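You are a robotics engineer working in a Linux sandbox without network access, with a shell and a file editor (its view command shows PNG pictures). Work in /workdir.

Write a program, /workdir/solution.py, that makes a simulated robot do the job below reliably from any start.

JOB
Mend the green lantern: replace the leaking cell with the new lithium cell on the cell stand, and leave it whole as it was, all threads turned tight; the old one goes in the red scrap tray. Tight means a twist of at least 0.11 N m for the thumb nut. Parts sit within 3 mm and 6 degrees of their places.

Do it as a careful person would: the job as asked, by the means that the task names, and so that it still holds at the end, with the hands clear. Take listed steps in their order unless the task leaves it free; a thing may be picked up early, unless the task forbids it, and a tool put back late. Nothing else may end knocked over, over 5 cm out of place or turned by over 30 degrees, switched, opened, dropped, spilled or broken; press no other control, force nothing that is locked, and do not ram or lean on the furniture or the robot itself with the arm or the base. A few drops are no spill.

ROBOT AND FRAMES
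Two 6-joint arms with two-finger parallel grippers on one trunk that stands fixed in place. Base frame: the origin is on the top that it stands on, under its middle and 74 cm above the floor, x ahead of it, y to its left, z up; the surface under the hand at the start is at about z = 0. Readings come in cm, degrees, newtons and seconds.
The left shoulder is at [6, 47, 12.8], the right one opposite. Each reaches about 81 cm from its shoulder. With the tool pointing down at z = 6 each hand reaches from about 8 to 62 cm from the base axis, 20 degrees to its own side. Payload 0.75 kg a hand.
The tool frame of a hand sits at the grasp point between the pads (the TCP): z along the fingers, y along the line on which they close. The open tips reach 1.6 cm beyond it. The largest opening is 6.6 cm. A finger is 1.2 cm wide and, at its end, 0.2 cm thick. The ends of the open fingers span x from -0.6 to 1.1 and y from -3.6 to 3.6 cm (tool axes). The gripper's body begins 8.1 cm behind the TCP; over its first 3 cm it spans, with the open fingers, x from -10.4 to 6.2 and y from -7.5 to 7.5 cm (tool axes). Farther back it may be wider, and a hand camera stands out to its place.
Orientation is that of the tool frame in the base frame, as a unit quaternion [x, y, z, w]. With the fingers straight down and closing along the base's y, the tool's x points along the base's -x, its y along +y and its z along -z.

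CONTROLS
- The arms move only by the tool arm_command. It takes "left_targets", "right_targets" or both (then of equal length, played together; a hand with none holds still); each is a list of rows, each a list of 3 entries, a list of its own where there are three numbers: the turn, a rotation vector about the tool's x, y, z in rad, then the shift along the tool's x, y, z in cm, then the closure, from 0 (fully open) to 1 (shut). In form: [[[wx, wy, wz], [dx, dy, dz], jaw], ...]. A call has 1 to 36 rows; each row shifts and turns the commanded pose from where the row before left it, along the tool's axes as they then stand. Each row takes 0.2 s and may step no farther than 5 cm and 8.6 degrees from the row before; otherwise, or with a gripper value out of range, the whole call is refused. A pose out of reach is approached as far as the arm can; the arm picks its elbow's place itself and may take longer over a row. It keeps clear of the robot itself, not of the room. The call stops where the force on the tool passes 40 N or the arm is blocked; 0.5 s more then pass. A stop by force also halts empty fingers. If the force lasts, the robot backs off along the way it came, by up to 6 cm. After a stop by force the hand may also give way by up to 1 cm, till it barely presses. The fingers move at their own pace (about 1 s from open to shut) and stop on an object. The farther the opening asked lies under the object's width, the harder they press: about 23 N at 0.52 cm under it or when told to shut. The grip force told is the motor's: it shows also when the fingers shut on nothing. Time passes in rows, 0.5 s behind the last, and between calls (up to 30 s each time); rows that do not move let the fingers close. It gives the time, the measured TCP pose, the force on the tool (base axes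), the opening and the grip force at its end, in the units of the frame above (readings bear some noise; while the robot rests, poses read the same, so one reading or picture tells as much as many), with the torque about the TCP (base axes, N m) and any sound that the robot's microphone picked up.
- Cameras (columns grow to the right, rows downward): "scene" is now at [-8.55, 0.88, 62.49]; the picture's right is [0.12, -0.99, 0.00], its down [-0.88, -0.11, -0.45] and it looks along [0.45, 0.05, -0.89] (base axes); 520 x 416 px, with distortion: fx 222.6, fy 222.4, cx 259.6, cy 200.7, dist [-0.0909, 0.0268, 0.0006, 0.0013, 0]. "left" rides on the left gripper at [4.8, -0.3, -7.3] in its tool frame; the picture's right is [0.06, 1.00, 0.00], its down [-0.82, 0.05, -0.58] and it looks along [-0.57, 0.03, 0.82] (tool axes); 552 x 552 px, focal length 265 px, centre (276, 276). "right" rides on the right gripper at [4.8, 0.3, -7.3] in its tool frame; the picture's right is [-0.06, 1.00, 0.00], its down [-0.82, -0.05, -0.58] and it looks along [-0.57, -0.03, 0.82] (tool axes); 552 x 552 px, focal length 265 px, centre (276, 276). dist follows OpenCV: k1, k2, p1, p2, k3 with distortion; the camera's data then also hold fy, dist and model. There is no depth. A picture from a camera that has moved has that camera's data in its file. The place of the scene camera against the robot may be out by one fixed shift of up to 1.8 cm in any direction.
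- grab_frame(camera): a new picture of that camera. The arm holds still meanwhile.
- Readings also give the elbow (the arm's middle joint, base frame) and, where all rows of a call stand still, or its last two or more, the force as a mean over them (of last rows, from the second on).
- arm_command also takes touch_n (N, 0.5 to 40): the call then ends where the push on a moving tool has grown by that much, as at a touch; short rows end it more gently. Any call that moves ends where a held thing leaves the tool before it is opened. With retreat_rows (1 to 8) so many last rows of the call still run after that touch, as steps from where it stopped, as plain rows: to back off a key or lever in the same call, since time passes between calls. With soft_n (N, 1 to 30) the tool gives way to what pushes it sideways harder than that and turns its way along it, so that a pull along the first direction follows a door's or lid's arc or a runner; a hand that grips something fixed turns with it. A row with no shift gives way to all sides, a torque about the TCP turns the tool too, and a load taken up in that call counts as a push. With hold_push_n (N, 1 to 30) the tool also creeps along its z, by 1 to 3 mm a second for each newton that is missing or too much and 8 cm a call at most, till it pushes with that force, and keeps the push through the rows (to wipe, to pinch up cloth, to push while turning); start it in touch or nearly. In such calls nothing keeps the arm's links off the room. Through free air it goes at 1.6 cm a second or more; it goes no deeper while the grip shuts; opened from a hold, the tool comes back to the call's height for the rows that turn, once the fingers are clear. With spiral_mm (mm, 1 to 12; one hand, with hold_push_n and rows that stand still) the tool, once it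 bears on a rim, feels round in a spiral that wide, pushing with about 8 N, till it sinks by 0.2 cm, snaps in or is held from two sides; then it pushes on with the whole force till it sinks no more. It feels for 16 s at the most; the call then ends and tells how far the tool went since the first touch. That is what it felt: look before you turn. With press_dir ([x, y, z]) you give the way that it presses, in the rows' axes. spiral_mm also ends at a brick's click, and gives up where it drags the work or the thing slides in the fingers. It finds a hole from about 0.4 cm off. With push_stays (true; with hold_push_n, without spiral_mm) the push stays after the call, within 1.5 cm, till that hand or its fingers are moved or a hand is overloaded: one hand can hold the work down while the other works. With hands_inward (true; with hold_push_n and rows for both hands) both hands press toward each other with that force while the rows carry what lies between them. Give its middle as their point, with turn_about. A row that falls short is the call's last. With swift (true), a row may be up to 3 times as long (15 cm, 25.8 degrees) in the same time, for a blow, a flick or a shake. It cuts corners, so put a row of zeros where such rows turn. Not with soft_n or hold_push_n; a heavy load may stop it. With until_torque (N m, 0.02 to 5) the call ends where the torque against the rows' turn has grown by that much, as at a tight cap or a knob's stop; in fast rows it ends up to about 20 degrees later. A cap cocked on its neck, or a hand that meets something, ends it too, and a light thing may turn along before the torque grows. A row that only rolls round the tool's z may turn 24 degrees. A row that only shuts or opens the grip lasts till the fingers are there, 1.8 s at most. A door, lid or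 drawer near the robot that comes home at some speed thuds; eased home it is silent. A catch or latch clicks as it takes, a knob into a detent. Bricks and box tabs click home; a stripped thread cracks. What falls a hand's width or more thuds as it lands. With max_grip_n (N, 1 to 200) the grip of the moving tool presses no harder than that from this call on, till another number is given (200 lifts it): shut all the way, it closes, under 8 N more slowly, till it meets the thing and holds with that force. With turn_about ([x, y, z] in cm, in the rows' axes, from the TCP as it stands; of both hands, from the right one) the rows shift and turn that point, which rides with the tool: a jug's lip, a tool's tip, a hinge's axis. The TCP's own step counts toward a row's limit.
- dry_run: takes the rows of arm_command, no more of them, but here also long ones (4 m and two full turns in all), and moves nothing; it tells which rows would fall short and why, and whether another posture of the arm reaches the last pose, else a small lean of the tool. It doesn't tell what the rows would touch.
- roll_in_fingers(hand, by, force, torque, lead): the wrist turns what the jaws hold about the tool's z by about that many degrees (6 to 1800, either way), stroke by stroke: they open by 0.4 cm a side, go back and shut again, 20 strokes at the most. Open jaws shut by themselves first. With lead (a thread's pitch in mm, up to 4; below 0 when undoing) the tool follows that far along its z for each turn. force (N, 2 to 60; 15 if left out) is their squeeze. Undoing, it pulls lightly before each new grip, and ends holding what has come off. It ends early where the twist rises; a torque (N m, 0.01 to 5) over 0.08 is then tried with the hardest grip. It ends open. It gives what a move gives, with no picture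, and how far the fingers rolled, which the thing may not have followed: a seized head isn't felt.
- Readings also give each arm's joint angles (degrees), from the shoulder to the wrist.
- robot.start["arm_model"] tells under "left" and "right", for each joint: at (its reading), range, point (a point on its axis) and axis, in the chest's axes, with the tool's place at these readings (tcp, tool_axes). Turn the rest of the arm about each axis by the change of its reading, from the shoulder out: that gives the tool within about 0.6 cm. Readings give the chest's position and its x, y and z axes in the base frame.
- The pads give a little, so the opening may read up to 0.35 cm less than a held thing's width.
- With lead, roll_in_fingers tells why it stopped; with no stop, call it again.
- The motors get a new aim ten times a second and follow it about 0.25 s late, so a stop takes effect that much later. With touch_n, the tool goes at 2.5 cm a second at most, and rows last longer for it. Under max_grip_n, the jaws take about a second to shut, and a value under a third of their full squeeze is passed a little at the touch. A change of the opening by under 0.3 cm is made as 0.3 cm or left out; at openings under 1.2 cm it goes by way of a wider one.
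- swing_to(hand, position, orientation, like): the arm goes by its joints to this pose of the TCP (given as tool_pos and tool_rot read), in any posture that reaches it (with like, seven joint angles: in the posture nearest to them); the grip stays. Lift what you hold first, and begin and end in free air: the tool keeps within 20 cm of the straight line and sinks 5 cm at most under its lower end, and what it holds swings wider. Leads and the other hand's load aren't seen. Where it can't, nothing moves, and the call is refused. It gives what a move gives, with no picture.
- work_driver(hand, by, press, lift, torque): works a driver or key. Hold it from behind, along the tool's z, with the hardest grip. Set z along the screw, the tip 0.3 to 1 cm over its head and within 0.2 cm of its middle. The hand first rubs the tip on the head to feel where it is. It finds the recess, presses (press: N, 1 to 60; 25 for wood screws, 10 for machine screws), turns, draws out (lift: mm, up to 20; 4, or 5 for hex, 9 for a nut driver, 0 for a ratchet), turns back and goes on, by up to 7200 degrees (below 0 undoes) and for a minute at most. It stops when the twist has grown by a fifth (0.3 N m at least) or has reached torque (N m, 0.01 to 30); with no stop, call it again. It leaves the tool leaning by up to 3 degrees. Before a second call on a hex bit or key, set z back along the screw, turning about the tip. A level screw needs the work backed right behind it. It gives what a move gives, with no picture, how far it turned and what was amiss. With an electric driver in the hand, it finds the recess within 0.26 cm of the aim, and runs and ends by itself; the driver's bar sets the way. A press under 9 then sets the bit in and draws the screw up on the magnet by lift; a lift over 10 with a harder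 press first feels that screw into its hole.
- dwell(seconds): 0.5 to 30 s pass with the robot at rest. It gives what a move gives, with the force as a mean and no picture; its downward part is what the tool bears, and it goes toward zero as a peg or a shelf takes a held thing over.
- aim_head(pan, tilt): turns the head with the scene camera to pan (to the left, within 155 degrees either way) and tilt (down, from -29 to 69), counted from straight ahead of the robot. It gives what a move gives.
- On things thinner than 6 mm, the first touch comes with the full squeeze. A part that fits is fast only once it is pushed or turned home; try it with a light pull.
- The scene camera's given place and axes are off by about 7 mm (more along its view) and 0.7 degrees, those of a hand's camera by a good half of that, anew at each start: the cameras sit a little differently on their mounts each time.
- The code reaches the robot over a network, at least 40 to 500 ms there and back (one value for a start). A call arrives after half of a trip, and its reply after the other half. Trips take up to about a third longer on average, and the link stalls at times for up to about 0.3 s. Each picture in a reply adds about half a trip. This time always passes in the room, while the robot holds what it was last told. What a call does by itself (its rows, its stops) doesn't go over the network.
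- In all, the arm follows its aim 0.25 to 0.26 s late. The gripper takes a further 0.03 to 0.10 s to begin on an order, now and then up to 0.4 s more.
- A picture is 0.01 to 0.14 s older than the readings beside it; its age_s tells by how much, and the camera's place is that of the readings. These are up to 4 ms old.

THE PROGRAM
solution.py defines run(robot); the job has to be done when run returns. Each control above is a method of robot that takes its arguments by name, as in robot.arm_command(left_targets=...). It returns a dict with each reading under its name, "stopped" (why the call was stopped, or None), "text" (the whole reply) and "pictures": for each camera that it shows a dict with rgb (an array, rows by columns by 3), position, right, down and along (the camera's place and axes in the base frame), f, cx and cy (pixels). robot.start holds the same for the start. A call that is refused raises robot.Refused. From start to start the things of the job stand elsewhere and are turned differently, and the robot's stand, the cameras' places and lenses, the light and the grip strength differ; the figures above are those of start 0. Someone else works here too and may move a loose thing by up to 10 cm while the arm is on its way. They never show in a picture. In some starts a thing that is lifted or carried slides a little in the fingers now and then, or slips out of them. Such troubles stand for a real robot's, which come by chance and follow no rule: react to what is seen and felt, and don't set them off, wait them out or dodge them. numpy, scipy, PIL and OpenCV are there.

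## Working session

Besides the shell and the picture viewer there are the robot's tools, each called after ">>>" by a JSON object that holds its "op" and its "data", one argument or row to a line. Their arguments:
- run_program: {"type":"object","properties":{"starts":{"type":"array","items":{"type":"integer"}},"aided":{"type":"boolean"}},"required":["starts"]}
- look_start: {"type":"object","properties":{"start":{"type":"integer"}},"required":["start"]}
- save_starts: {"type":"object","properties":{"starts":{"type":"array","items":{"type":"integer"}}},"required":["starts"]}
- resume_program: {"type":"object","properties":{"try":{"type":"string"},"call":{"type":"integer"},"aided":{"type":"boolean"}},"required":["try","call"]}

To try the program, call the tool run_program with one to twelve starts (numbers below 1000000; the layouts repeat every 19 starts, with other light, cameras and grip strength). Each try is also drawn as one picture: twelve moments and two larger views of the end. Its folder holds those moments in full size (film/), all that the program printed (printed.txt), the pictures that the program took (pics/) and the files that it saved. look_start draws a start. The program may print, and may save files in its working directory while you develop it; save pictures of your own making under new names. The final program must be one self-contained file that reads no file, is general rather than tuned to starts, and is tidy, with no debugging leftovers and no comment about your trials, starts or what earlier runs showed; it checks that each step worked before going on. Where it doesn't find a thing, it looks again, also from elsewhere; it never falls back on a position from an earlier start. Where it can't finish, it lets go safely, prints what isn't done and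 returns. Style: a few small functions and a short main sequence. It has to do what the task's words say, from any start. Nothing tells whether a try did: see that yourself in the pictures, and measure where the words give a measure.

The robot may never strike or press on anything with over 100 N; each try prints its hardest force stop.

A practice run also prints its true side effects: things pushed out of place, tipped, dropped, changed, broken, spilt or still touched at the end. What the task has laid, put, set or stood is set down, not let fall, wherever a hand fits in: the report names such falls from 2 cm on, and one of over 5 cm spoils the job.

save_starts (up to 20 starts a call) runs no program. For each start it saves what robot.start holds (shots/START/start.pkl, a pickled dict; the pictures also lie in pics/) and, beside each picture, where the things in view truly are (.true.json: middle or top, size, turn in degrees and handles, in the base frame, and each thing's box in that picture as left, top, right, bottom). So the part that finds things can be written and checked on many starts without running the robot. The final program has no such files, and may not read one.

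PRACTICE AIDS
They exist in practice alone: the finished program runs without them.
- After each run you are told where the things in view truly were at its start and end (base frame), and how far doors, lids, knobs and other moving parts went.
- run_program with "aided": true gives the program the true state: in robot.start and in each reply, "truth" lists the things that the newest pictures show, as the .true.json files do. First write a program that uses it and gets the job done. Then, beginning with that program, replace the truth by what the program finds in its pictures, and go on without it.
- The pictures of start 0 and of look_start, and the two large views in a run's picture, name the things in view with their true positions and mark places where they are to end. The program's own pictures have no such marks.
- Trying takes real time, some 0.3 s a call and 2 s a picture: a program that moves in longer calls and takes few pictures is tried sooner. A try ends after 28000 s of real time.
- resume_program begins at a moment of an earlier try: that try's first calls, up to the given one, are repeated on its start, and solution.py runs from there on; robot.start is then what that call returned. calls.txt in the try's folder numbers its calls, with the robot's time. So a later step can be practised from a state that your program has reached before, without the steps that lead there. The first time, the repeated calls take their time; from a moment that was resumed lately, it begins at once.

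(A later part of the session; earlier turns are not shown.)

```bash
cd /workdir && cat dev/p5.py dev/hook.py dev/mk.sh
```

```text
# ---------------------------------------------------------------- handling

SIDES = (0, 25, -25, 50, -50, 80, -80, 120, -120, 160, -160)
SLIDES, SWINGS = (0, -0.6, -0.3, 0.3, 0.6, 0.9, 1.2), (0, 4, -4, 9, -9, 15, -15)
PECKS = [(0, 0)] * 2 + [(r * np.cos(a), r * np.sin(a)) for r in (0.16, 0.3) for a in np.radians([0, 180, 60, 240, 120, 300])]


def gripping(thing, pose, yaw, pitch=0):
    return pointing(apply(pose, [0, 0, thing.grip]), yaw, pitch) @ frame(-PAD)


def least_pitch(arm, thing, places):
    """How far the hand has to lean outward to take a thing to some places, or None."""
    for pitch in (0, 15, 30, 45):
        if all(arm.reaches(up(gripping(thing, frame(p), arm.bearing(p), pitch), 7)) for p in places):
            return pitch
    return None


def socket_yaws(bench, x):
    """Headings at which the rod passes between the fingers, behind a cell."""
    return heading(bench.lantern.pose) + (180 if x > 0 else 0) + np.array([0, 12, -12])


def choose_grasp(bench, arm, thing, pitch, yaw):
    bearing = arm.bearing(thing.place)
    if yaw is not None:
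        yaws = [yaw]
    elif thing is bench.stack:
        yaws = [bearing + wrap(heading(thing.pose) - bearing, 180)]
    elif thing.seat and thing.seat[0]:
        yaws = socket_yaws(bench, thing.seat[0])
    else:
        yaws = bearing + np.array(SIDES[:3] if pitch or thing.seat else SIDES)
    tools = [gripping(thing, thing.pose, way, pitch) for way in yaws]
    tool = next(filter(arm.reaches, tools), None) if thing.seat else bench.roomiest(arm, thing, tools)
    if tool is None:
        raise Trouble(f'the {thing.name} is out of reach')
    return tool


def check_hold(bench, arm, swings=(0,), fresh=False):
    """Measures how the load sits in the fingers, where it may have slid or swung; gives the picture."""
    thing, view = arm.load, arm.look()
    shape, screen = (COVER, GLOBE + HOOD) if thing is bench.stack else (bench.outline(thing), [])
    grip, tilt, fits = frame([0, 0, thing.grip]), 0.015 if thing.round else 0.004, {}
    for sunk, swing in product(SLIDES, swings):
        guess = up(arm.pose, -sunk) @ thing.held @ grip @ frame(axes=turn('y', swing))
        fits[sunk, swing] = view.find(shifted(shape, -thing.grip), [guess], [0.08, 0.06, 0.12, tilt, 2 * tilt, 0.01],
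                                      [(screen, guess @ inv(grip))] + bench.others(thing), 6, 1)
    sunk, swing = max(fits, key=lambda change: fits[change].quality - 0.15 * np.count_nonzero(change))
    if fits[sunk, swing].quality < GOOD_FIT - 0.1 or abs(arm.opening - thing.width) > 0.6:
        raise Trouble(f'the {thing.name} is not in the hand')
    seen = inv(arm.pose) @ fits[sunk, swing].pose
    if fresh or sunk or swing:
        thing.held = frame(seen[:3, 3], (seen if swing else thing.held)[:3, :3]) @ inv(grip)
    return view


def bring(arm, pose):
    """The tool pose that puts the load at a pose."""
    return pose @ inv(arm.load.held)


def load_height(arm):
    return (arm.pose @ arm.load.held)[2, 3]


def pick(bench, arm, thing, pitch=0, yaw=None):
    """Takes a thing and lifts it a little."""
    arm.grip(WIDEST)
    bench.locate(arm, thing)
    headroom = up(np.eye(4), max(s.z1 for s in bench.outline(thing)) - thing.grip + 2)
    arm.travel(arm.within_reach(headroom @ choose_grasp(bench, arm, thing, pitch, yaw)))
    arm.grip(thing.width + 1.5)
    was = thing.pose
    if not bench.measure(arm.look(), thing) or apart(was, thing.pose) > 1:
        raise Trouble(f'the {thing.name} has moved')
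    tool = choose_grasp(bench, arm, thing, pitch, yaw)
    arm.travel(arm.within_reach(headroom @ tool))
    arm.settle(arm.within_reach(headroom @ tool), 0.15)
    arm.settle(tool, 0.12, 3.0)
    arm.grip(0)
    if abs(arm.opening - thing.width) > 0.5:
        raise Trouble(f'the fingers have missed the {thing.name}')
    held = inv(arm.pose) @ (upright(thing.place, heading(tool)) if thing.round else thing.pose)
    arm.load, thing.held, thing.seat = thing, frame([0, -apply(held, [0, 0, thing.grip])[1], 0]) @ held, None
    arm.move(up(tool, 2), 2.0)
    check_hold(bench, arm, fresh=True)


def lower(arm, pose, beyond=1.0):
    """Lowers the load step by step until it bears on something; gives its height over a pose."""
    height = load_height(arm) - pose[2, 3]
    for aim in np.linspace(height, -beyond, int(2 + (height + beyond) / 0.5))[1:]:
        arm.move(up(bring(arm, pose), aim), 2.0, free=False)
        before, height = height, load_height(arm) - pose[2, 3]
        if height - aim > 0.45 and before - height < 0.15:
            break
    return height


def release(bench, arm):
    """Lets go of the load and draws the fingers up off it."""
    thing, tool = arm.load, arm.pose
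    at = tool @ thing.held
    bench.note(thing, upright(at[:3, 3], heading(at)))
    arm.move(tool, 2.0, free=False)
    arm.load = thing.held = None
    arm.grip(thing.width + 1.5)
    arm.move(arm.within_reach(up(tool, max(s.z1 for s in bench.outline(thing)) - thing.grip + 2.5)), 4.0)


def set_down(bench, arm, place):
    """Stands the load on the table or in the tray."""
    thing = arm.load
    yaws = arm.bearing(place) + np.array(SIDES[:5]) - heading(inv(thing.held))
    tool = bench.roomiest(arm, thing, [bring(arm, upright(place, yaw)) for yaw in yaws])
    if tool is None:
        raise Trouble(f'the place for the {thing.name} is out of reach')
    pose = tool @ thing.held
    arm.travel(up(tool, 2))
    check_hold(bench, arm)
    arm.settle(up(bring(arm, pose), 1), 0.2)
    lower(arm, pose)
    release(bench, arm)
    if not bench.measure(arm.look(), thing):
        raise Trouble(f'the {thing.name} does not stand where it was put')


def peck(bench, arm, pose, entry):
    """Tries the load on an opening that it meets at some height over a pose, until it goes in."""
    depth, tall = min(1.2, entry + 0.3), arm.load.round and arm.load.top > 2
    for k, shift in enumerate(PECKS):
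        check_hold(bench, arm, SWINGS if k and tall else (0,))
        aim = frame([0, 0, entry]) @ pose @ frame([*shift, 0])
        arm.settle(up(bring(arm, aim), 0.6), 0.07)
        if lower(arm, aim, depth) < -min(entry, depth) / 2:
            return
        arm.move(up(bring(arm, aim), 0.8), 3.0, free=False)
    raise Trouble(f'the {arm.load.name} does not go in')


def insert(bench, arm, seat, entry, yaws):
    """Threads the load onto the rod or into a socket, and gives the pose of its seat."""
    poses = [upright(apply(bench.lantern.pose, [seat[0], 0, seat[1]]), yaw) for yaw in yaws]
    pose = next((p for p in poses if arm.reaches(bring(arm, p))), poses[0])
    above = up(bring(arm, pose), CLEAR_Z - seat[1])
    arm.travel(arm.within_reach(above @ frame([-arm.load.shape[0].hx, 0, 0])))
    fit = bench.fit(check_hold(bench, arm), bench.lantern, bench.lantern.pose)
    if fit.quality < GOOD_FIT - 0.1 or apart(fit.pose, bench.lantern.pose) > 0.5:
        raise Trouble('the lantern has moved')
    arm.move(arm.within_reach(above))
    arm.settle(up(bring(arm, pose), entry + 1.2), 0.2)
    peck(bench, arm, pose, entry)
    return pose


def move_lantern(bench, goal):
    """Carries the whole lantern by its hood, just above the table."""
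    arm, lantern = bench.arm, bench.lantern
    pitch = least_pitch(arm, lantern, [lantern.place, goal[:3, 3]])
    if pitch is None:
        raise Trouble('the lantern is out of reach')
    far = max(lantern.pose, goal, key=lambda pose: arm.span(pose[:3, 3]))
    pick(bench, arm, lantern, pitch, arm.bearing(far[:3, 3]) + wrap(heading(lantern.pose) - heading(far)))
    arm.move(up(bring(arm, goal), 1.5), 4.0)
    check_hold(bench, arm)
    arm.settle(up(bring(arm, goal), 1), 0.3)
    lower(arm, goal)
    release(bench, arm)
    bench.locate(arm, lantern)


@contextmanager
def nut_in_hand(bench, way):
    """Holds the nut for one stroke, and afterwards notes how far along the thread it has come."""
    arm, nut = bench.arm, bench.nut
    tool = pointing(nut.place + [0, 0, nut.grip + PAD[2]], arm.bearing(nut.place) + 165 * way)
    arm.travel(up(tool, 0.3 if apart(arm.pose, tool) < 0.6 else 3))
    arm.settle(tool, 0.15)
    arm.grip(0)
    if abs(arm.opening - nut.width) > 0.5:
        raise Trouble('the fingers have missed the thumb nut')
    start, yaw = arm.q[5], heading(bench.lantern.pose)
    yield arm
    turned = np.degrees(abs(arm.q[5] - start)) * way
    arm.grip(nut.width + 1.5)
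    arm.move(up(arm.pose, 0.6), 3.0)
    arm.roll(-turned)
    if not bench.measure(arm.look(), nut):
        bench.locate(arm, nut)
    turned += wrap(heading(bench.lantern.pose) - yaw, 180)
    nut.seat = (0, nut.seat[1] - PITCH * turned / 360)


def spin_nut(bench, gap):
    """Runs the nut to a height on its thread; tells whether it ran freely."""
    while abs(degrees := (nut_gap(bench) - gap) / PITCH * 360) > 25:
        with nut_in_hand(bench, np.sign(degrees)) as arm:
            arm.roll(0, hold_push_n=7)
            arm.roll(np.clip(degrees, -330, 330), hold_push_n=7, **({'until_torque': 0.18} if degrees > 0 else {}))
            bound = arm.stopped
        if bound:
            return False
    return True


def nut_gap(bench):
    return bench.nut.seat[1] - NUT_SEAT


# ---------------------------------------------------------------- the steps

def find_things(bench):
    """find the lantern, the new cell and the tray"""
    bench.survey()
    for thing in (bench.lantern, bench.new, bench.tray):
        pose = bench.spot(bench.overview, thing)
        bench.search(thing) if pose is None else bench.note(thing, pose)
    bench.arm = bench.nearest_arm(bench.lantern.place)
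    rough = bench.lantern.place
    bench.calibrate(bench.arm, bench.lantern)
    if norm(bench.lantern.place - rough) < 4:
        bench.scene_shift += bench.lantern.place - rough
        for thing in (bench.new, bench.tray):
            bench.note(thing, frame(bench.lantern.place - rough) @ thing.pose)
    bench.home = bench.lantern.pose


def draw_lantern_near(bench):
    """bring the lantern within easy reach"""
    arm, lantern = bench.arm, bench.lantern
    bench.locate(arm, lantern)
    if arm.span(lantern.place) > WORK_SPAN or norm(lantern.place) < 14:
        move_lantern(bench, upright(bench.free_place(lantern, lantern.place, [(arm, WORK_SPAN - 2)]), heading(lantern.pose)))
        bench.calibrate(arm, lantern)


def shelf(bench, thing):
    arm, lantern = bench.arm, bench.lantern
    return bench.free_place(thing, lantern.place + 15 * unit(arm.pivots[0] - lantern.place), [(arm, WORK_SPAN)])


def take_off_nut(bench):
    """take off the thumb nut"""
    arm, nut = bench.arm, bench.nut
    if not nut.seat:
        return bench.locate(arm, nut)
    place = shelf(bench, nut)
    bench.locate(arm, nut)
    arm.grip(nut.width + 1.5)
    spin_nut(bench, THREAD + 0.02)
    pick(bench, arm, nut)
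    set_down(bench, arm, place)


def take_off_cover(bench):
    """lift off the cover with all that stands on it"""
    arm, stack = bench.arm, bench.stack
    if not stack.seat:
        return bench.locate(arm, stack)
    place = shelf(bench, stack)
    pick(bench, arm, stack)
    arm.move(up(arm.pose, CLEAR_Z - load_height(arm)), 3.0)
    set_down(bench, arm, place)


def tell_cells_apart(bench):
    """find the leaking cell"""
    arm, rust = bench.arm, {}
    arm.grip(WIDEST)
    bench.locate(arm, bench.lantern)
    for side in (90, -90):
        yaw = heading(bench.lantern.pose) + side
        tool = pointing(bench.lantern.place + [0, 0, 19], yaw)
        if arm.reaches(tool):
            arm.travel(tool)
            view = arm.look()
            if bench.measure(view, bench.lantern):
                for x in (SOCKET_X, -SOCKET_X):
                    top = apply(bench.lantern.pose, [(x + a, b, CELL_SEAT + z) for _, a, b, z in ring('', 0.65, 6.47, 16)])
                    r, _, b = view.sample(view.tone, view.pixels(top)).T
                    rust[x] = np.median(r - b)
                break
    if not rust or np.ptp(list(rust.values())) < 0.15:
        raise Trouble('neither cell looks leaky')
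    bench.old.seat, bench.kept.seat = (max(rust, key=rust.get), CELL_SEAT), (min(rust, key=rust.get), CELL_SEAT)
    bench.note(bench.lantern, bench.lantern.pose)


def ready(bench, arm):
    """Gets an arm to work with, the other out of its way."""
    for other in bench.arms:
        if other is not arm:
            other.stow()
    if not arm.sightings:
        bench.calibrate(arm, min(bench.lantern, bench.tray, key=lambda thing: arm.span(thing.place)))
    return arm


def tray_place(bench, arm):
    """The point of the tray's floor nearest to an arm that is still well inside."""
    inside = apply(inv(bench.tray.pose), arm.pivots[0]).clip([-3, -1, 0], [3, 1, 0])
    return np.r_[apply(bench.tray.pose, inside)[:2], TRAY_FLOOR]


def scrap_old_cell(bench):
    """put the leaking cell in the tray"""
    arm, old, tray = bench.arm, bench.old, bench.tray
    if old.seat and least_pitch(arm, old, [tray.place]) != 0:
        helper = bench.nearest_arm(tray.place)
        place = bench.free_place(old, tray.place, [(arm, 52), (helper, 62)])
        pick(bench, arm, old)
        set_down(bench, arm, place)
    if not old.seat:
        arm = ready(bench, bench.nearest_arm(tray.place))
    bench.locate(arm, tray)
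    pitch = least_pitch(arm, old, [old.place, tray_place(bench, arm)])
    pick(bench, arm, old, pitch)
    bench.locate(arm, tray)
    set_down(bench, arm, tray_place(bench, arm))


def fit_new_cell(bench):
    """put the new cell in the lantern"""
    arm, new = bench.arm, bench.new
    if least_pitch(arm, new, [new.place]) != 0:
        helper = ready(bench, bench.nearest_arm(new.place))
        place = bench.free_place(new, new.place, [(arm, 50), (helper, 62)])
        pick(bench, helper, new, least_pitch(helper, new, [new.place, place]))
        set_down(bench, helper, place)
    seat = (-bench.kept.seat[0], CELL_SEAT)
    bench.pinpoint(ready(bench, arm), [seat[0], 0, SOCKET_TOP])
    pick(bench, arm, new)
    pose = insert(bench, arm, seat, SOCKET_TOP - CELL_SEAT, socket_yaws(bench, seat[0]) - heading(inv(new.held)))
    if lower(arm, pose, -0.2) > 0.8:
        raise Trouble('the new cell does not go home')
    release(bench, arm)
    new.seat = seat
    bench.locate(arm, new)


def fit_cover(bench):
    """put the cover back with all that stands on it"""
    arm, stack = bench.arm, bench.stack
    bench.pinpoint(arm, [0, 0, ROD_TOP])
    pick(bench, arm, stack)
    yaw = heading(bench.lantern.pose)
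    pose = insert(bench, arm, (0, COVER_SEAT), 7.9, [yaw, yaw + 180])
    if lower(arm, up(pose, 1.4), 0.0) > 0.7:
        raise Trouble('the cover sticks on the rod')
    peck(bench, arm, pose, SOCKET_TOP - COVER_SEAT)
    release(bench, arm)
    stack.seat = (0, COVER_SEAT)
    bench.locate(arm, stack)


def fit_nut(bench):
    """put the thumb nut on the rod"""
    arm, nut = bench.arm, bench.nut
    bench.pinpoint(arm, [0, 0, ROD_TOP])
    pick(bench, arm, nut)
    seat = (0, NUT_SEAT + THREAD)
    insert(bench, arm, seat, ROD_TOP - seat[1], [arm.bearing(bench.lantern.place) - heading(inv(nut.held))])
    release(bench, arm)
    nut.seat = seat
    bench.locate(arm, nut)


def tighten_nut(bench):
    """turn the thumb nut tight"""
    bench.locate(bench.arm, bench.nut)
    bench.arm.grip(bench.nut.width + 1.5)
    if not spin_nut(bench, 0.01) and nut_gap(bench) > 0.1:
        raise Trouble('the thumb nut binds')
    for _ in range(2):
        with nut_in_hand(bench, 1) as arm:
            twists = []
            while len(twists) < 60 and min(twists[-2:], default=0) < 0.22:
                arm.roll(5, hold_push_n=10)
                twists.append(arm.torque[2])
        if min(twists[-2:]) >= 0.22:
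            return
    raise Trouble('the thumb nut does not get tight')


def put_lantern_back(bench):
    """stand the lantern where it was"""
    lantern = bench.lantern
    if apart(lantern.pose, bench.home) > 2.5 or abs(wrap(heading(lantern.pose) - heading(bench.home))) > 15:
        move_lantern(bench, bench.home)


STEPS = [find_things, draw_lantern_near, take_off_nut, take_off_cover, tell_cells_apart, scrap_old_cell,
         fit_new_cell, fit_cover, fit_nut, tighten_nut, put_lantern_back]


def recover(bench):
    """Frees the hands: stands down what they hold, and takes them up."""
    for arm in bench.arms:
        if arm.load and abs(arm.opening - arm.load.width) < 0.6:
            arm.move(arm.within_reach(up(arm.pose, max(0.0, CLEAR_Z - load_height(arm)))), 3.0)
            set_down(bench, arm, bench.free_place(arm.load, arm.pose[:3, 3], [(arm, WORK_SPAN)]))
        if arm.load:
            arm.load.held = arm.load = None
        arm.grip(arm.opening + 1.5)
        arm.move(arm.within_reach(up(arm.pose, max(0.0, CLEAR_Z + 3 - arm.pose[2, 3]))), 4.0)


def attempt(bench, step, tries=3):
    for k in range(tries):
        try:
            if k:
                recover(bench)
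            step(bench)
            return True
        except (Trouble, bench.robot.Refused) as trouble:
            print(f'Trying to {step.__doc__}: {trouble}.')
    return False


def run(robot):
    bench, steps = Bench(robot), list(STEPS)
    while steps and attempt(bench, steps[0]):
        steps.pop(0)
    print('Not done: ' + '; '.join(step.__doc__ for step in steps) + '.' if steps else 'The lantern is mended.')
    attempt(bench, recover)
    for arm in bench.arms:
        arm.stow()


# ======== development harness ========
import pickle, json, os, sys, time, traceback
np.set_printoptions(suppress=True, linewidth=220, precision=2)
class DEV: calls = 0; pics = []; truth = {}; reply = None; clock = 0
def say(*a): print(f'{DEV.calls:4d}', *[np.round(x, 2) if isinstance(x, (np.ndarray, float, np.floating)) else x for x in a], file=open('log.txt', 'a'))
class Proxy:
    def __init__(s, r): s.r = r; s.start = r.start; s.Refused = r.Refused
    def __getattr__(s, name):
        def call(**kw):
            DEV.calls += 1; r = getattr(s.r, name)(**kw)
            if 'truth' in r and name == 'grab_frame': DEV.truth = r['truth']
            extra = [l for l in r['text'].split('\n') if l.strip() and l != r.get('stopped') and not l.startswith(('left_', 'right_', 'clock', 'chest', 'head', 'left joints', 'right joints', 'stops so far'))]
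            if name != 'grab_frame':
                DEV.reply = r; DEV.clock = r.get('clock')
                if extra or r.get('stopped'): say('   !!', name, r.get('stopped'), *extra)
            else: DEV.pic = r['pictures'][kw['camera']]
            return r
        return call
NAMES = {'lantern': 'lantern base', 'cover': 'cell cover', 'new cell': 'lithium cell', 'sound cell': 'lithium cell', 'tray': 'scrap tray'}
def true_of(thing):
    c = [t for t in DEV.truth if t['name'] == NAMES.get(thing.name, thing.name) and 'centre' in t]
    if not c or thing.pose is None: return ''
    t = min(c, key=lambda t: norm(np.array(t['centre'][:2]) - thing.place[:2]))
    return f"true {t['centre'][:2]} z{t['foot_top_z'][0]} yaw {t['yaw']} tilt {t['tilt']}"
def wrap_(cls, name, after):
    g = globals(); f = getattr(cls, name) if cls else g[name]
    def w(*a, **k):
        out = f(*a, **k); after(out, *a, **k); return out
    setattr(cls, name, w) if cls else g.__setitem__(name, w)
def _move(out, s, T, speed=12, free=True):
    A = s.pose; say(' ', s.side[0], 'move' if free else 'PUSH', T[:3, 3], 'err', A[:3, 3] - T[:3, 3], np.degrees(twist(inv(T) @ A)[3:]).round(1), 'F', DEV.reply[s.side + '_ft_force'], 'w', s.opening)
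wrap_(Arm, 'move', _move)
wrap_(Arm, 'grip', lambda o, s, w: say(' ', s.side[0], 'grip', w, '->', s.opening, DEV.reply[s.side + '_grasp_force'], s.pose[:3, 3]))
wrap_(Arm, 'roll', lambda o, s, d, *a, **k: say(' ', s.side[0], 'roll', d, k, 'q7', np.degrees(s.q[5]), s.pose[:3, 3], 'F', DEV.reply[s.side + '_ft_force'], 'T', s.torque, s.opening))
def _look(v, s, mask=True):
    v.n = len(DEV.pics); DEV.pics.append(dict(rgb=cv2.imencode('.png', v.rgb)[1], f=v.f, pose=v.pose, tool=s.pose, opening=s.opening, side=s.side, call=DEV.calls, truth=DEV.truth, fits=[], load=s.load and s.load.name, held=s.load and s.load.held, clear=np.packbits(v.clear)))
wrap_(Arm, 'look', _look)
def _find(fit, v, shape, guesses, sigma, others=(), *a, **k):
    if hasattr(v, 'n'): DEV.pics[v.n]['fits'].append(dict(shape=[tuple(s) for s in shape], pose=fit.pose, quality=fit.quality, guesses=guesses, sigma=sigma, others=[([tuple(s) for s in sh], p) for sh, p in others]))
    if sigma[1] != 0.06: say('    fit #%s' % getattr(v, 'n', ''), 'n%d' % len(shape), 'wide' if len(guesses) > 1 or sigma[0] > 1 else '', 'q', fit.quality, fit.pose[:3, 3], 'd', fit.pose[:3, 3] - guesses[0][:3, 3], 'yaw', heading(fit.pose), 'lean', lean(fit.pose))
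wrap_(View, 'find', _find)
wrap_(View, 'spot', lambda o, *a: say('    spot', o[0], float(o[1])))
wrap_(Bench, 'measure', lambda o, s, v, t: say('  measure', t.name, o, t.place, heading(t.pose), t.seat and np.array(t.seat), 'proud', t.proud, true_of(t)))
wrap_(Bench, 'pinpoint', lambda o, s, a, p: say('  pinpoint', s.lantern.place, heading(s.lantern.pose), true_of(s.lantern)))
wrap_(Bench, 'calibrate', lambda o, s, a, t: say('  calibrated', a.side, np.degrees(a.errors[:12]), t.place, heading(t.pose), true_of(t)))
wrap_(Bench, 'free_place', lambda o, s, t, *a: say('  free place', t.name, o))
wrap_(None, 'check_hold', lambda o, b, a, *r, **k: say('  hold', a.load.name, apply(a.load.held, [0, 0, a.load.grip]), 'axis', np.degrees(a.load.held[:2, 2]), true_of(a.load), 'est', (a.pose @ a.load.held @ frame([0, 0, a.load.shape[0].z1 / 2]))[:3, 3], 'z', load_height(a), 'w', a.opening))
_Trouble_init = Trouble.__init__
def _ti(s, *a): _Trouble_init(s, *a); say('TROUBLE', *a)
Trouble.__init__ = _ti
def dump(b, k):
    ix = lambda t: None if t is None else b.things.index(t)
    arms = [{**{n: v for n, v in vars(a).items() if n != 'robot'}, 'load': ix(a.load)} for a in b.arms]
    things = [{n: v for n, v in vars(t).items() if n not in ('shape', 'marks')} for t in b.things]
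    rest = {n: v for n, v in vars(b).items() if isinstance(v, (np.ndarray, float, int, bool))}
    pickle.dump(dict(arms=arms, things=things, rest=rest, arm=b.arms.index(b.arm) if b.arm else None, calls=DEV.calls), open(f'state{k}.pkl', 'wb'))
def restore(b, path):
    st = pickle.load(open(path, 'rb')); DEV.calls = st['calls']
    for a, d in zip(b.arms, st['arms']): vars(a).update(d); a.load = None if d['load'] is None else b.things[d['load']]
    for t, d in zip(b.things, st['things']): vars(t).update({n: v for n, v in d.items() if n not in ('grip', 'width')})
    vars(b).update(st['rest']); b.arm = b.arms[st['arm']]
def _step(k, f):
    def w(b):
        dump(b, k) if not os.path.exists(f'state{k}.pkl') else None
        say(f'=== step {k} {f.__name__} clock {DEV.clock}'); return f(b)
    w.__doc__, w.__name__ = f.__doc__, f.__name__
    return w
STEPS[:] = [_step(k, f) for k, f in enumerate(STEPS)]
if RESUME:
    STEPS[:] = STEPS[RESUME[1]:]
    wrap_(Bench, '__init__', lambda o, b, r: restore(b, f'/workdir/runs/{RESUME[0]}/state{RESUME[1]}.pkl'))
_run = globals().get('run')
def run(robot):
    t0 = time.process_time()
    try:
        if _run: _run(Proxy(robot))
        else:
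            b = Bench(Proxy(robot))
            for f in STEPS: f(b)
    except Exception:
        say('CRASH', traceback.format_exc()); print(traceback.format_exc()[-300:])
    finally:
        say('END cpu', time.process_time() - t0, 'pics', len(DEV.pics)); pickle.dump(DEV.pics, open('pics.pkl', 'wb'))
#!/bin/bash
# usage: mk.sh [run step] [extra.py]; builds the development solution
cd /workdir
R=None; [ -n "$2" ] && R="('$1', $2)"
{ cat dev/p1.py dev/p2.py dev/p3.py dev/p4.py dev/p5.py; [ -n "$3" ] && cat $3; echo "RESUME = $R"; cat dev/hook.py; } > solution.py
python3 -m py_compile solution.py
[ -n "$2" ] && python3 -c "import pickle; print('resume at call', pickle.load(open('runs/$1/state$2.pkl','rb'))['calls'])"
true
```

>>> {"op": "run_program", "data": {
  "starts": [28,19,23,7,21,14,27,31,32,33,34,35],
  "aided": true
}}

```text
start 28: the program ran to its end; ended at 1308 s after 690 calls; force stops 0; side effects: none; picture: runs/027_start28/film.png
truly, at the start (base frame, cm): lantern base middle [38.0, 0.8, 7.6], turned -23.0 degrees; lithium cell middle [25.7, 10.4, 3.3], turned -54.0 degrees; cell cover middle [38.0, 0.8, 5.9], turned -23.0 degrees; reflector disc middle [38.0, 0.8, 8.1], turned -23.0 degrees; diode tower middle [38.0, 0.8, 10.3], turned -23.0 degrees; lantern globe middle [38.0, 0.8, 10.1], turned -23.0 degrees; lantern hood middle [38.0, 0.8, 13.0], turned -23.0 degrees; thumb nut middle [38.0, 0.8, 14.8], turned -23.0 degrees; red scrap tray top [32.5, -20.0, 0.4], turned -90.0 degrees; scrap tray middle [32.5, -20.0, 1.4], turned -90.0 degrees; travel adapter middle [45.0, 17.0, 2.3], turned -82.0 degrees; cell stand middle [32.0, 30.0, 1.0], turned -90.0 degrees; leaflet middle [59.5, 10.8, 13.3], turned -88.0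 degrees; light bulb middle [25.0, -43.0, 2.9], turned -8.0 degrees
truly, at the end (base frame, cm): lantern base middle [38.0, 0.9, 7.6], turned -22.0 degrees; cell cover middle [38.1, 0.9, 5.9], turned -23.0 degrees; reflector disc middle [38.1, 0.9, 8.1], turned -25.0 degrees; diode tower middle [38.0, 1.0, 10.2], turned -27.0 degrees; lantern globe middle [38.1, 0.9, 10.1], turned -24.0 degrees; lantern hood middle [38.0, 0.9, 13.0], turned -24.0 degrees; thumb nut middle [38.0, 0.9, 14.8], turned -4.0 degrees; leaking cell middle [31.6, -22.8, 3.7], turned 92.0 degrees; red scrap tray top [32.5, -20.0, 0.4], turned -90.0 degrees; light bulb middle [25.0, -43.0, 2.9], turned -8.0 degrees; cell stand middle [32.0, 30.0, 1.0], turned -90.0 degrees; scrap tray middle [32.5, -20.0, 1.4], turned -90.0 degrees; travel adapter middle [45.0, 17.0, 2.3], turned -82.0 degrees
The lantern is mended.

start 19: the program ran to its end; ended at 1400 s after 689 calls; force stops 0; side effects: none; picture: runs/027_start19/film.png
truly, at the start (base frame, cm): lantern base middle [29.8, 1.1, 7.6], turned -91.0 degrees; lithium cell middle [32.4, 14.2, 3.3], turned -135.0 degrees; cell cover middle [29.8, 1.1, 5.9], turned -91.0 degrees; reflector disc middle [29.8, 1.1, 8.1], turned -91.0 degrees; diode tower middle [29.8, 1.1, 10.3], turned -91.0 degrees; lantern globe middle [29.8, 1.1, 10.1], turned -91.0 degrees; lantern hood middle [29.8, 1.1, 13.0], turned -91.0 degrees; thumb nut middle [29.8, 1.1, 14.8], turned -91.0 degrees; red scrap tray top [32.5, -25.0, 0.4], turned -90.0 degrees; scrap tray middle [32.5, -25.0, 1.4], turned -90.0 degrees; travel adapter middle [45.0, 12.0, 2.3], turned -82.0 degrees; cell stand middle [32.0, 25.0, 1.0], turned -90.0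 degrees; leaflet middle [63.1, -7.1, 13.3], turned -91.0 degrees; light bulb middle [25.0, -48.0, 2.9], turned -8.0 degrees
truly, at the end (base frame, cm): lantern base middle [29.9, 0.9, 7.6], turned -91.0 degrees; cell cover middle [29.8, 0.9, 5.9], turned -91.0 degrees; reflector disc middle [29.8, 0.9, 8.1], turned -91.0 degrees; lantern globe middle [29.8, 0.9, 10.1], turned -91.0 degrees; lantern hood middle [29.8, 0.8, 13.0], turned -91.0 degrees; thumb nut middle [29.9, 0.9, 14.8], turned -62.0 degrees; leaking cell middle [31.9, -27.9, 3.7], turned 53.0 degrees; red scrap tray top [32.5, -25.0, 0.4], turned -90.0 degrees; light bulb middle [25.0, -48.0, 2.9], turned -8.0 degrees; cell stand middle [32.0, 25.0, 1.0], turned -90.0 degrees; scrap tray middle [32.5, -25.0, 1.4], turned -90.0 degrees; travel adapter middle [45.0, 12.0, 2.3], turned -82.0 degrees
The lantern is mended.

start 23: the program ran to its end; ended at 737 s after 350 calls; force stops 0; side effects: none; picture: runs/027_start23/film.png
truly, at the start (base frame, cm): lantern base middle [31.5, 9.0, 7.6], turned -136.0 degrees; lithium cell middle [29.8, 16.8, 3.3], turned -18.0 degrees; cell cover middle [31.5, 9.0, 5.9], turned -136.0 degrees; reflector disc middle [31.5, 9.0, 8.1], turned -136.0 degrees; diode tower middle [31.5, 9.0, 10.3], turned -136.0 degrees; lantern globe middle [31.5, 9.0, 10.1], turned -136.0 degrees; lantern hood middle [31.5, 9.0, 13.0], turned -136.0 degrees; thumb nut middle [31.5, 9.0, 14.8], turned -136.0 degrees; red scrap tray top [32.5, -25.0, 0.4], turned -90.0 degrees; cell stand middle [32.0, 25.0, 1.0], turned -90.0 degrees; travel adapter middle [45.0, 12.0, 2.3], turned -82.0 degrees; scrap tray middle [32.5, -25.0, 1.4], turned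 -90.0 degrees; leaflet middle [59.0, -5.3, 13.3], turned -92.0 degrees
truly, at the end (base frame, cm): lantern base middle [32.3, 7.6, 7.6], turned -117.0 degrees; lithium cell middle [33.2, 9.5, 3.8], turned -117.0 degrees; lithium cell middle [29.8, 16.8, 3.3], turned -18.0 degrees; cell cover middle [18.6, 12.8, 1.7], turned -72.0 degrees; reflector disc middle [18.5, 12.8, 3.9], turned -72.0 degrees; lantern globe middle [18.6, 12.9, 5.9], turned -72.0 degrees; lantern hood middle [18.5, 12.8, 8.8], turned -71.0 degrees; thumb nut middle [23.7, 20.8, 0.8], turned -35.0 degrees; leaking cell middle [21.3, -3.5, 3.3], turned 106.0 degrees; red scrap tray top [32.5, -25.0, 0.4], turned -90.0 degrees; light bulb middle [25.0, -48.0, 2.9], turned -8.0 degrees; cell stand middle [32.0, 25.0, 1.0], turned -90.0 degrees; scrap tray middle [32.5, -25.0, 1.4], turned -90.0 degrees; travel adapter middle [45.0, 12.0, 2.3], turned -82.0 degrees
Trying to put the leaking cell in the tray: the leaking cell is out of reach.
Trying to put the leaking cell in the tray: the leaking cell has moved.
Trying to put the leaking cell in the tray: the leaking cell cannot be made out.
Not done: put the leaking cell in the tray; put the new cell in the lantern; put the cover back with all that stands on it; put the thumb nut on the rod; turn the thumb nut tight; stand the lantern where it was.

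start 7: the program ran to its end; ended at 1383 s after 660 calls; force stops 0; side effects: none; picture: runs/027_start7/film.png
truly, at the start (base frame, cm): lantern base middle [16.7, 0.4, 7.6], turned -174.0 degrees; lithium cell middle [38.0, 9.0, 3.3], turned -138.0 degrees; cell cover middle [16.7, 0.4, 5.9], turned -174.0 degrees; reflector disc middle [16.7, 0.4, 8.1], turned -174.0 degrees; lantern globe middle [16.7, 0.4, 10.1], turned -174.0 degrees; lantern hood middle [16.7, 0.4, 13.0], turned -174.0 degrees; thumb nut middle [16.7, 0.4, 14.8], turned -174.0 degrees; red scrap tray top [32.9, -15.6, 0.4], turned 141.0 degrees; cell stand middle [32.0, 15.0, 1.0], turned -90.0 degrees; scrap tray middle [32.9, -15.6, 1.4], turned 141.0 degrees; travel adapter middle [45.0, 2.0, 2.3], turned -82.0 degrees; leaflet middle [60.1, -12.6, 13.3], turned -91.0 degrees
truly, at the end (base frame, cm): lantern base middle [17.5, 1.6, 7.6], turned 178.0 degrees; cell cover middle [17.5, 1.6, 5.9], turned 178.0 degrees; reflector disc middle [17.5, 1.5, 8.1], turned 178.0 degrees; lantern globe middle [17.6, 1.5, 10.1], turned 177.0 degrees; lantern hood middle [17.5, 1.5, 13.0], turned 176.0 degrees; thumb nut middle [17.5, 1.6, 14.8], turned -142.0 degrees; leaking cell middle [30.9, -14.9, 3.7], turned 107.0 degrees; red scrap tray top [32.9, -15.6, 0.4], turned 141.0 degrees; light bulb middle [25.0, -58.0, 2.9], turned -8.0 degrees; scrap tray middle [32.9, -15.6, 1.4], turned 141.0 degrees; cell stand middle [32.0, 15.0, 1.0], turned -90.0 degrees
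The lantern is mended.

start 21: the program ran to its end; ended at 1599 s after 749 calls; force stops 0; side effects: none; picture: runs/027_start21/film.png
truly, at the start (base frame, cm): lantern base middle [32.6, 1.9, 7.6], turned -78.0 degrees; lithium cell middle [28.1, 12.1, 3.3], turned -43.0 degrees; cell cover middle [32.6, 1.9, 5.9], turned -78.0 degrees; reflector disc middle [32.6, 1.9, 8.1], turned -78.0 degrees; lantern globe middle [32.6, 1.9, 10.1], turned -78.0 degrees; lantern hood middle [32.6, 1.9, 13.0], turned -78.0 degrees; thumb nut middle [32.6, 1.9, 14.8], turned -78.0 degrees; red scrap tray top [32.5, -25.0, 0.4], turned -90.0 degrees; cell stand middle [32.0, 25.0, 1.0], turned -90.0 degrees; travel adapter middle [45.0, 12.0, 2.3], turned -82.0 degrees; scrap tray middle [32.5, -25.0, 1.4], turned -90.0 degrees; leaflet middle [60.2, -3.1, 13.3], turned -89.0 degrees
truly, at the end (base frame, cm): lantern base middle [32.5, 2.0, 7.6], turned -77.0 degrees; cell cover middle [32.4, 1.9, 5.9], turned -77.0 degrees; reflector disc middle [32.5, 1.9, 8.1], turned -77.0 degrees; lantern globe middle [32.4, 1.9, 10.1], turned -78.0 degrees; lantern hood middle [32.5, 2.0, 13.0], turned -78.0 degrees; thumb nut middle [32.5, 2.0, 14.8], turned -61.0 degrees; leaking cell middle [31.6, -28.0, 3.7], turned 109.0 degrees; red scrap tray top [32.5, -25.0, 0.4], turned -90.0 degrees; light bulb middle [25.0, -48.0, 2.9], turned -8.0 degrees; scrap tray middle [32.5, -25.0, 1.4], turned -90.0 degrees; cell stand middle [32.0, 25.0, 1.0], turned -90.0 degrees; travel adapter middle [45.0, 12.0, 2.3], turned -82.0 degrees
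Trying to stand the lantern where it was: something is in the way of the left hand.
The lantern is mended.

start 14: the program ran to its end; ended at 1517 s after 727 calls; force stops 0; side effects: none; picture: runs/027_start14/film.png
truly, at the start (base frame, cm): lantern base middle [35.7, 7.1, 7.6], turned -67.0 degrees; lithium cell middle [17.3, 1.6, 3.3], turned 140.0 degrees; cell cover middle [35.7, 7.1, 5.9], turned -67.0 degrees; reflector disc middle [35.7, 7.1, 8.1], turned -67.0 degrees; diode tower middle [35.7, 7.1, 10.3], turned -67.0 degrees; lantern globe middle [35.7, 7.1, 10.1], turned -67.0 degrees; lantern hood middle [35.7, 7.1, 13.0], turned -67.0 degrees; thumb nut middle [35.7, 7.1, 14.8], turned -67.0 degrees; red scrap tray top [40.0, -7.7, 0.4], turned 14.0 degrees; scrap tray middle [40.0, -7.7, 1.4], turned 14.0 degrees; cell stand middle [32.0, 20.0, 1.0], turned -90.0 degrees; travel adapter middle [45.0, 7.0, 2.3], turned -82.0 degrees; leaflet middle [60.9, 3.3, 13.3], turned -87.0 degrees
truly, at the end (base frame, cm): lantern base middle [35.6, 7.1, 7.6], turned -66.0 degrees; cell cover middle [35.7, 7.1, 5.9], turned -66.0 degrees; reflector disc middle [35.6, 7.1, 8.1], turned -66.0 degrees; lantern globe middle [35.7, 7.2, 10.1], turned -67.0 degrees; lantern hood middle [35.7, 7.2, 13.0], turned -70.0 degrees; thumb nut middle [35.6, 7.1, 14.8], turned -93.0 degrees; leaking cell middle [37.3, -9.3, 3.7], turned 54.0 degrees; red scrap tray top [40.0, -7.7, 0.4], turned 14.0 degrees; light bulb middle [25.0, -53.0, 2.9], turned -8.0 degrees; cell stand middle [32.0, 20.0, 1.0], turned -90.0 degrees
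Trying to take off the thumb nut: the left arm was stopped: stopped in row 11 (left hand): the held thing left the tool; the commanded pose is now the measured one.
The lantern is mended.

start 27: the program ran to its end; ended at 1166 s after 614 calls; force stops 0; side effects: none; picture: runs/027_start27/film.png
truly, at the start (base frame, cm): lantern base middle [26.8, -6.0, 7.6], turned -148.0 degrees; lithium cell middle [46.1, 6.7, 3.3], turned -128.0 degrees; cell cover middle [26.8, -6.0, 5.9], turned -148.0 degrees; reflector disc middle [26.8, -6.0, 8.1], turned -148.0 degrees; lantern globe middle [26.8, -6.0, 10.1], turned -148.0 degrees; lantern hood middle [26.8, -6.0, 13.0], turned -148.0 degrees; thumb nut middle [26.8, -6.0, 14.8], turned -148.0 degrees; red scrap tray top [32.5, -25.0, 0.4], turned -90.0 degrees; scrap tray middle [32.5, -25.0, 1.4], turned -90.0 degrees; cell stand middle [32.0, 25.0, 1.0], turned -90.0 degrees; light bulb middle [25.0, -48.0, 2.9], turned -8.0 degrees; travel adapter middle [45.0, 12.0, 2.3], turned -82.0 degrees; leaflet middle [61.4, 3.5, 13.3], turned -91.0 degrees
truly, at the end (base frame, cm): lantern base middle [27.0, -4.9, 7.6], turned -156.0 degrees; lithium cell middle [29.0, -4.0, 3.8], turned -154.0 degrees; lithium cell middle [25.1, -5.8, 3.8], turned 151.0 degrees; cell cover middle [27.0, -4.9, 5.9], turned -156.0 degrees; reflector disc middle [27.0, -4.9, 8.1], turned -155.0 degrees; diode tower middle [27.0, -4.9, 10.2], turned -154.0 degrees; lantern globe middle [27.0, -4.9, 10.1], turned -156.0 degrees; lantern hood middle [26.9, -4.9, 13.0], turned -150.0 degrees; thumb nut middle [27.0, -4.9, 14.8], turned 102.0 degrees; leaking cell middle [31.6, -27.8, 3.7], turned -144.0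 degrees; red scrap tray top [32.5, -25.0, 0.4], turned -90.0 degrees; light bulb middle [25.0, -48.0, 2.9], turned -8.0 degrees; cell stand middle [32.0, 25.0, 1.0], turned -90.0 degrees; scrap tray middle [32.5, -25.0, 1.4], turned -90.0 degrees; travel adapter middle [45.0, 12.0, 2.3], turned -82.0 degrees
Trying to put the leaking cell in the tray: something is in the way of the right hand.
The lantern is mended.

start 31: the program ran to its end; ended at 1201 s after 552 calls; force stops 0; side effects: none; picture: runs/027_start31/film.png
truly, at the start (base frame, cm): lantern base middle [17.3, 12.8, 7.6], turned -78.0 degrees; lithium cell middle [39.8, 10.1, 3.3], turned -3.0 degrees; cell cover middle [17.3, 12.8, 5.9], turned -78.0 degrees; reflector disc middle [17.3, 12.8, 8.1], turned -78.0 degrees; lantern globe middle [17.3, 12.8, 10.1], turned -78.0 degrees; lantern hood middle [17.3, 12.8, 13.0], turned -78.0 degrees; thumb nut middle [17.3, 12.8, 14.8], turned -78.0 degrees; red scrap tray top [32.7, -1.5, 0.4], turned -173.0 degrees; cell stand middle [32.0, 30.0, 1.0], turned -90.0 degrees; light bulb middle [25.0, -43.0, 2.9], turned -8.0 degrees; travel adapter middle [45.0, 17.0, 2.3], turned -82.0 degrees
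truly, at the end (base frame, cm): lantern base middle [17.3, 12.9, 7.6], turned -78.0 degrees; cell cover middle [17.3, 12.8, 5.9], turned -78.0 degrees; reflector disc middle [17.3, 12.8, 8.1], turned -78.0 degrees; lantern globe middle [17.3, 12.8, 10.1], turned -78.0 degrees; lantern hood middle [17.3, 12.8, 13.0], turned -78.0 degrees; thumb nut middle [17.3, 12.9, 14.8], turned -33.0 degrees; leaking cell middle [29.6, -0.7, 3.7], turned 104.0 degrees; red scrap tray top [32.7, -1.5, 0.4], turned -173.0 degrees; light bulb middle [25.0, -43.0, 2.9], turned -8.0 degrees; cell stand middle [32.0, 30.0, 1.0], turned -90.0 degrees; travel adapter middle [45.0, 17.0, 2.3], turned -82.0 degrees
The lantern is mended.

start 32: the program ran to its end; ended at 1325 s after 705 calls; force stops 0; side effects: none; picture: runs/027_start32/film.png
truly, at the start (base frame, cm): lantern base middle [30.8, 2.8, 7.6], turned -128.0 degrees; lithium cell middle [44.8, -4.2, 3.3], turned 69.0 degrees; cell cover middle [30.8, 2.8, 5.9], turned -128.0 degrees; reflector disc middle [30.8, 2.8, 8.1], turned -128.0 degrees; diode tower middle [30.8, 2.8, 10.3], turned -128.0 degrees; lantern globe middle [30.8, 2.8, 10.1], turned -128.0 degrees; lantern hood middle [30.8, 2.8, 13.0], turned -128.0 degrees; thumb nut middle [30.8, 2.8, 14.8], turned -128.0 degrees; red scrap tray top [32.5, -30.0, 0.4], turned -90.0 degrees; cell stand middle [32.0, 20.0, 1.0], turned -90.0 degrees; scrap tray middle [32.5, -30.0, 1.4], turned -90.0 degrees; travel adapter middle [45.0, 7.0, 2.3], turned -82.0 degrees; leaflet middle [61.1, -1.0, 13.3], turned -84.0 degrees
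truly, at the end (base frame, cm): lantern base middle [30.8, 4.9, 7.6], turned -138.0 degrees; cell cover middle [30.7, 4.9, 5.9], turned -138.0 degrees; reflector disc middle [30.7, 4.9, 8.1], turned -138.0 degrees; lantern globe middle [30.6, 5.0, 10.1], turned -138.0 degrees; lantern hood middle [30.7, 4.9, 13.0], turned -138.0 degrees; thumb nut middle [30.8, 4.9, 14.8], turned -131.0 degrees; leaking cell middle [31.3, -33.1, 3.7], turned 30.0 degrees; red scrap tray top [32.5, -30.0, 0.4], turned -90.0 degrees; light bulb middle [25.0, -53.0, 2.9], turned -8.0 degrees; scrap tray middle [32.5, -30.0, 1.4], turned -90.0 degrees; cell stand middle [32.0, 20.0, 1.0], turned -90.0 degrees
The lantern is mended.

start 33: the program ran to its end; ended at 1569 s after 709 calls; force stops 0; side effects: none; picture: runs/027_start33/film.png
truly, at the start (base frame, cm): lantern base middle [35.7, 7.1, 7.6], turned -67.0 degrees; lithium cell middle [17.3, 1.6, 3.3], turned 140.0 degrees; cell cover middle [35.7, 7.1, 5.9], turned -67.0 degrees; reflector disc middle [35.7, 7.1, 8.1], turned -67.0 degrees; diode tower middle [35.7, 7.1, 10.3], turned -67.0 degrees; lantern globe middle [35.7, 7.1, 10.1], turned -67.0 degrees; lantern hood middle [35.7, 7.1, 13.0], turned -67.0 degrees; thumb nut middle [35.7, 7.1, 14.8], turned -67.0 degrees; red scrap tray top [40.0, -7.7, 0.4], turned 14.0 degrees; cell stand middle [32.0, 20.0, 1.0], turned -90.0 degrees; scrap tray middle [40.0, -7.7, 1.4], turned 14.0 degrees; travel adapter middle [45.0, 7.0, 2.3], turned -82.0 degrees; leaflet middle [60.9, 3.3, 13.3], turned -87.0 degrees
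truly, at the end (base frame, cm): lantern base middle [35.7, 7.0, 7.6], turned -67.0 degrees; cell cover middle [35.7, 7.0, 5.9], turned -67.0 degrees; reflector disc middle [35.8, 7.0, 8.1], turned -65.0 degrees; diode tower middle [35.8, 7.0, 10.2], turned -65.0 degrees; lantern globe middle [35.9, 7.0, 10.1], turned -65.0 degrees; lantern hood middle [35.8, 7.0, 13.0], turned -66.0 degrees; thumb nut middle [35.7, 7.0, 14.8], turned -40.0 degrees; leaking cell middle [37.2, -9.4, 3.7], turned 78.0 degrees; red scrap tray top [40.0, -7.7, 0.4], turned 14.0 degrees; light bulb middle [25.0, -53.0, 2.9], turned -8.0 degrees; cell stand middle [32.0, 20.0, 1.0], turned -90.0 degrees
The lantern is mended.

start 34: the program ran to its end; ended at 1355 s after 701 calls; force stops 0; side effects: none; picture: runs/027_start34/film.png
truly, at the start (base frame, cm): lantern base middle [30.8, 0.0, 7.6], turned -109.0 degrees; lithium cell middle [19.9, 0.9, 3.3], turned -175.0 degrees; cell cover middle [30.8, 0.0, 5.9], turned -109.0 degrees; reflector disc middle [30.8, 0.0, 8.1], turned -109.0 degrees; diode tower middle [30.8, 0.0, 10.3], turned -109.0 degrees; lantern globe middle [30.8, 0.0, 10.1], turned -109.0 degrees; lantern hood middle [30.8, 0.0, 13.0], turned -109.0 degrees; thumb nut middle [30.8, 0.0, 14.8], turned -109.0 degrees; red scrap tray top [27.5, -35.0, 0.4], turned -90.0 degrees; cell stand middle [27.0, 15.0, 1.0], turned -90.0 degrees; travel adapter middle [40.0, 2.0, 2.3], turned -82.0 degrees; leaflet middle [54.8, -13.1, 13.3], turned -90.0 degrees; scrap tray middle [27.5, -35.0, 1.4], turned -90.0 degrees
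truly, at the end (base frame, cm): lantern base middle [30.7, 0.2, 7.6], turned -108.0 degrees; cell cover middle [30.8, 0.1, 5.9], turned -109.0 degrees; reflector disc middle [30.7, 0.2, 8.1], turned -108.0 degrees; lantern globe middle [30.8, 0.2, 10.1], turned -109.0 degrees; lantern hood middle [30.8, 0.2, 13.0], turned -108.0 degrees; thumb nut middle [30.7, 0.2, 14.8], turned -65.0 degrees; leaking cell middle [26.3, -37.8, 3.7], turned 50.0 degrees; red scrap tray top [27.5, -35.0, 0.4], turned -90.0 degrees; light bulb middle [20.0, -58.0, 2.9], turned -8.0 degrees; scrap tray middle [27.5, -35.0, 1.4], turned -90.0 degrees; cell stand middle [27.0, 15.0, 1.0], turned -90.0 degrees; leaflet middle [54.8, -13.1, 13.3], turned -90.0 degrees
The lantern is mended.

start 35: the program ran to its end; ended at 1186 s after 627 calls; force stops 0; side effects: none; picture: runs/027_start35/film.png
truly, at the start (base frame, cm): lantern base middle [43.6, 20.2, 7.6], turned -57.0 degrees; lithium cell middle [22.8, 3.9, 3.3], turned -50.0 degrees; cell cover middle [43.6, 20.2, 5.9], turned -57.0 degrees; reflector disc middle [43.6, 20.2, 8.1], turned -57.0 degrees; diode tower middle [43.6, 20.2, 10.3], turned -57.0 degrees; lantern globe middle [43.6, 20.2, 10.1], turned -57.0 degrees; lantern hood middle [43.6, 20.2, 13.0], turned -57.0 degrees; thumb nut middle [43.6, 20.2, 14.8], turned -57.0 degrees; red scrap tray top [31.8, -13.3, 0.4], turned -139.0 degrees; light bulb middle [25.0, -58.0, 2.9], turned -8.0 degrees; cell stand middle [32.0, 15.0, 1.0], turned -90.0 degrees; travel adapter middle [45.0, 2.0, 2.3], turned -82.0 degrees
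truly, at the end (base frame, cm): lantern base middle [45.5, 19.7, 7.6], turned -51.0 degrees; cell cover middle [45.5, 19.7, 5.9], turned -50.0 degrees; reflector disc middle [45.5, 19.7, 8.1], turned -49.0 degrees; diode tower middle [45.5, 19.7, 10.2], turned -49.0 degrees; lantern globe middle [45.5, 19.7, 10.1], turned -50.0 degrees; lantern hood middle [45.4, 19.7, 13.0], turned -49.0 degrees; thumb nut middle [45.5, 19.7, 14.8], turned -11.0 degrees; leaking cell middle [30.0, -16.2, 3.7], turned 115.0 degrees; red scrap tray top [31.8, -13.3, 0.4], turned -139.0 degrees; light bulb middle [25.0, -58.0, 2.9], turned -8.0 degrees; scrap tray middle [31.8, -13.3, 1.4], turned -139.0 degrees; cell stand middle [32.0, 15.0, 1.0], turned -90.0 degrees; leaflet middle [61.1, -14.9, 13.3], turned -94.0 degrees
Trying to put the leaking cell in the tray: something is in the way of the left hand.
The lantern is mended.
```

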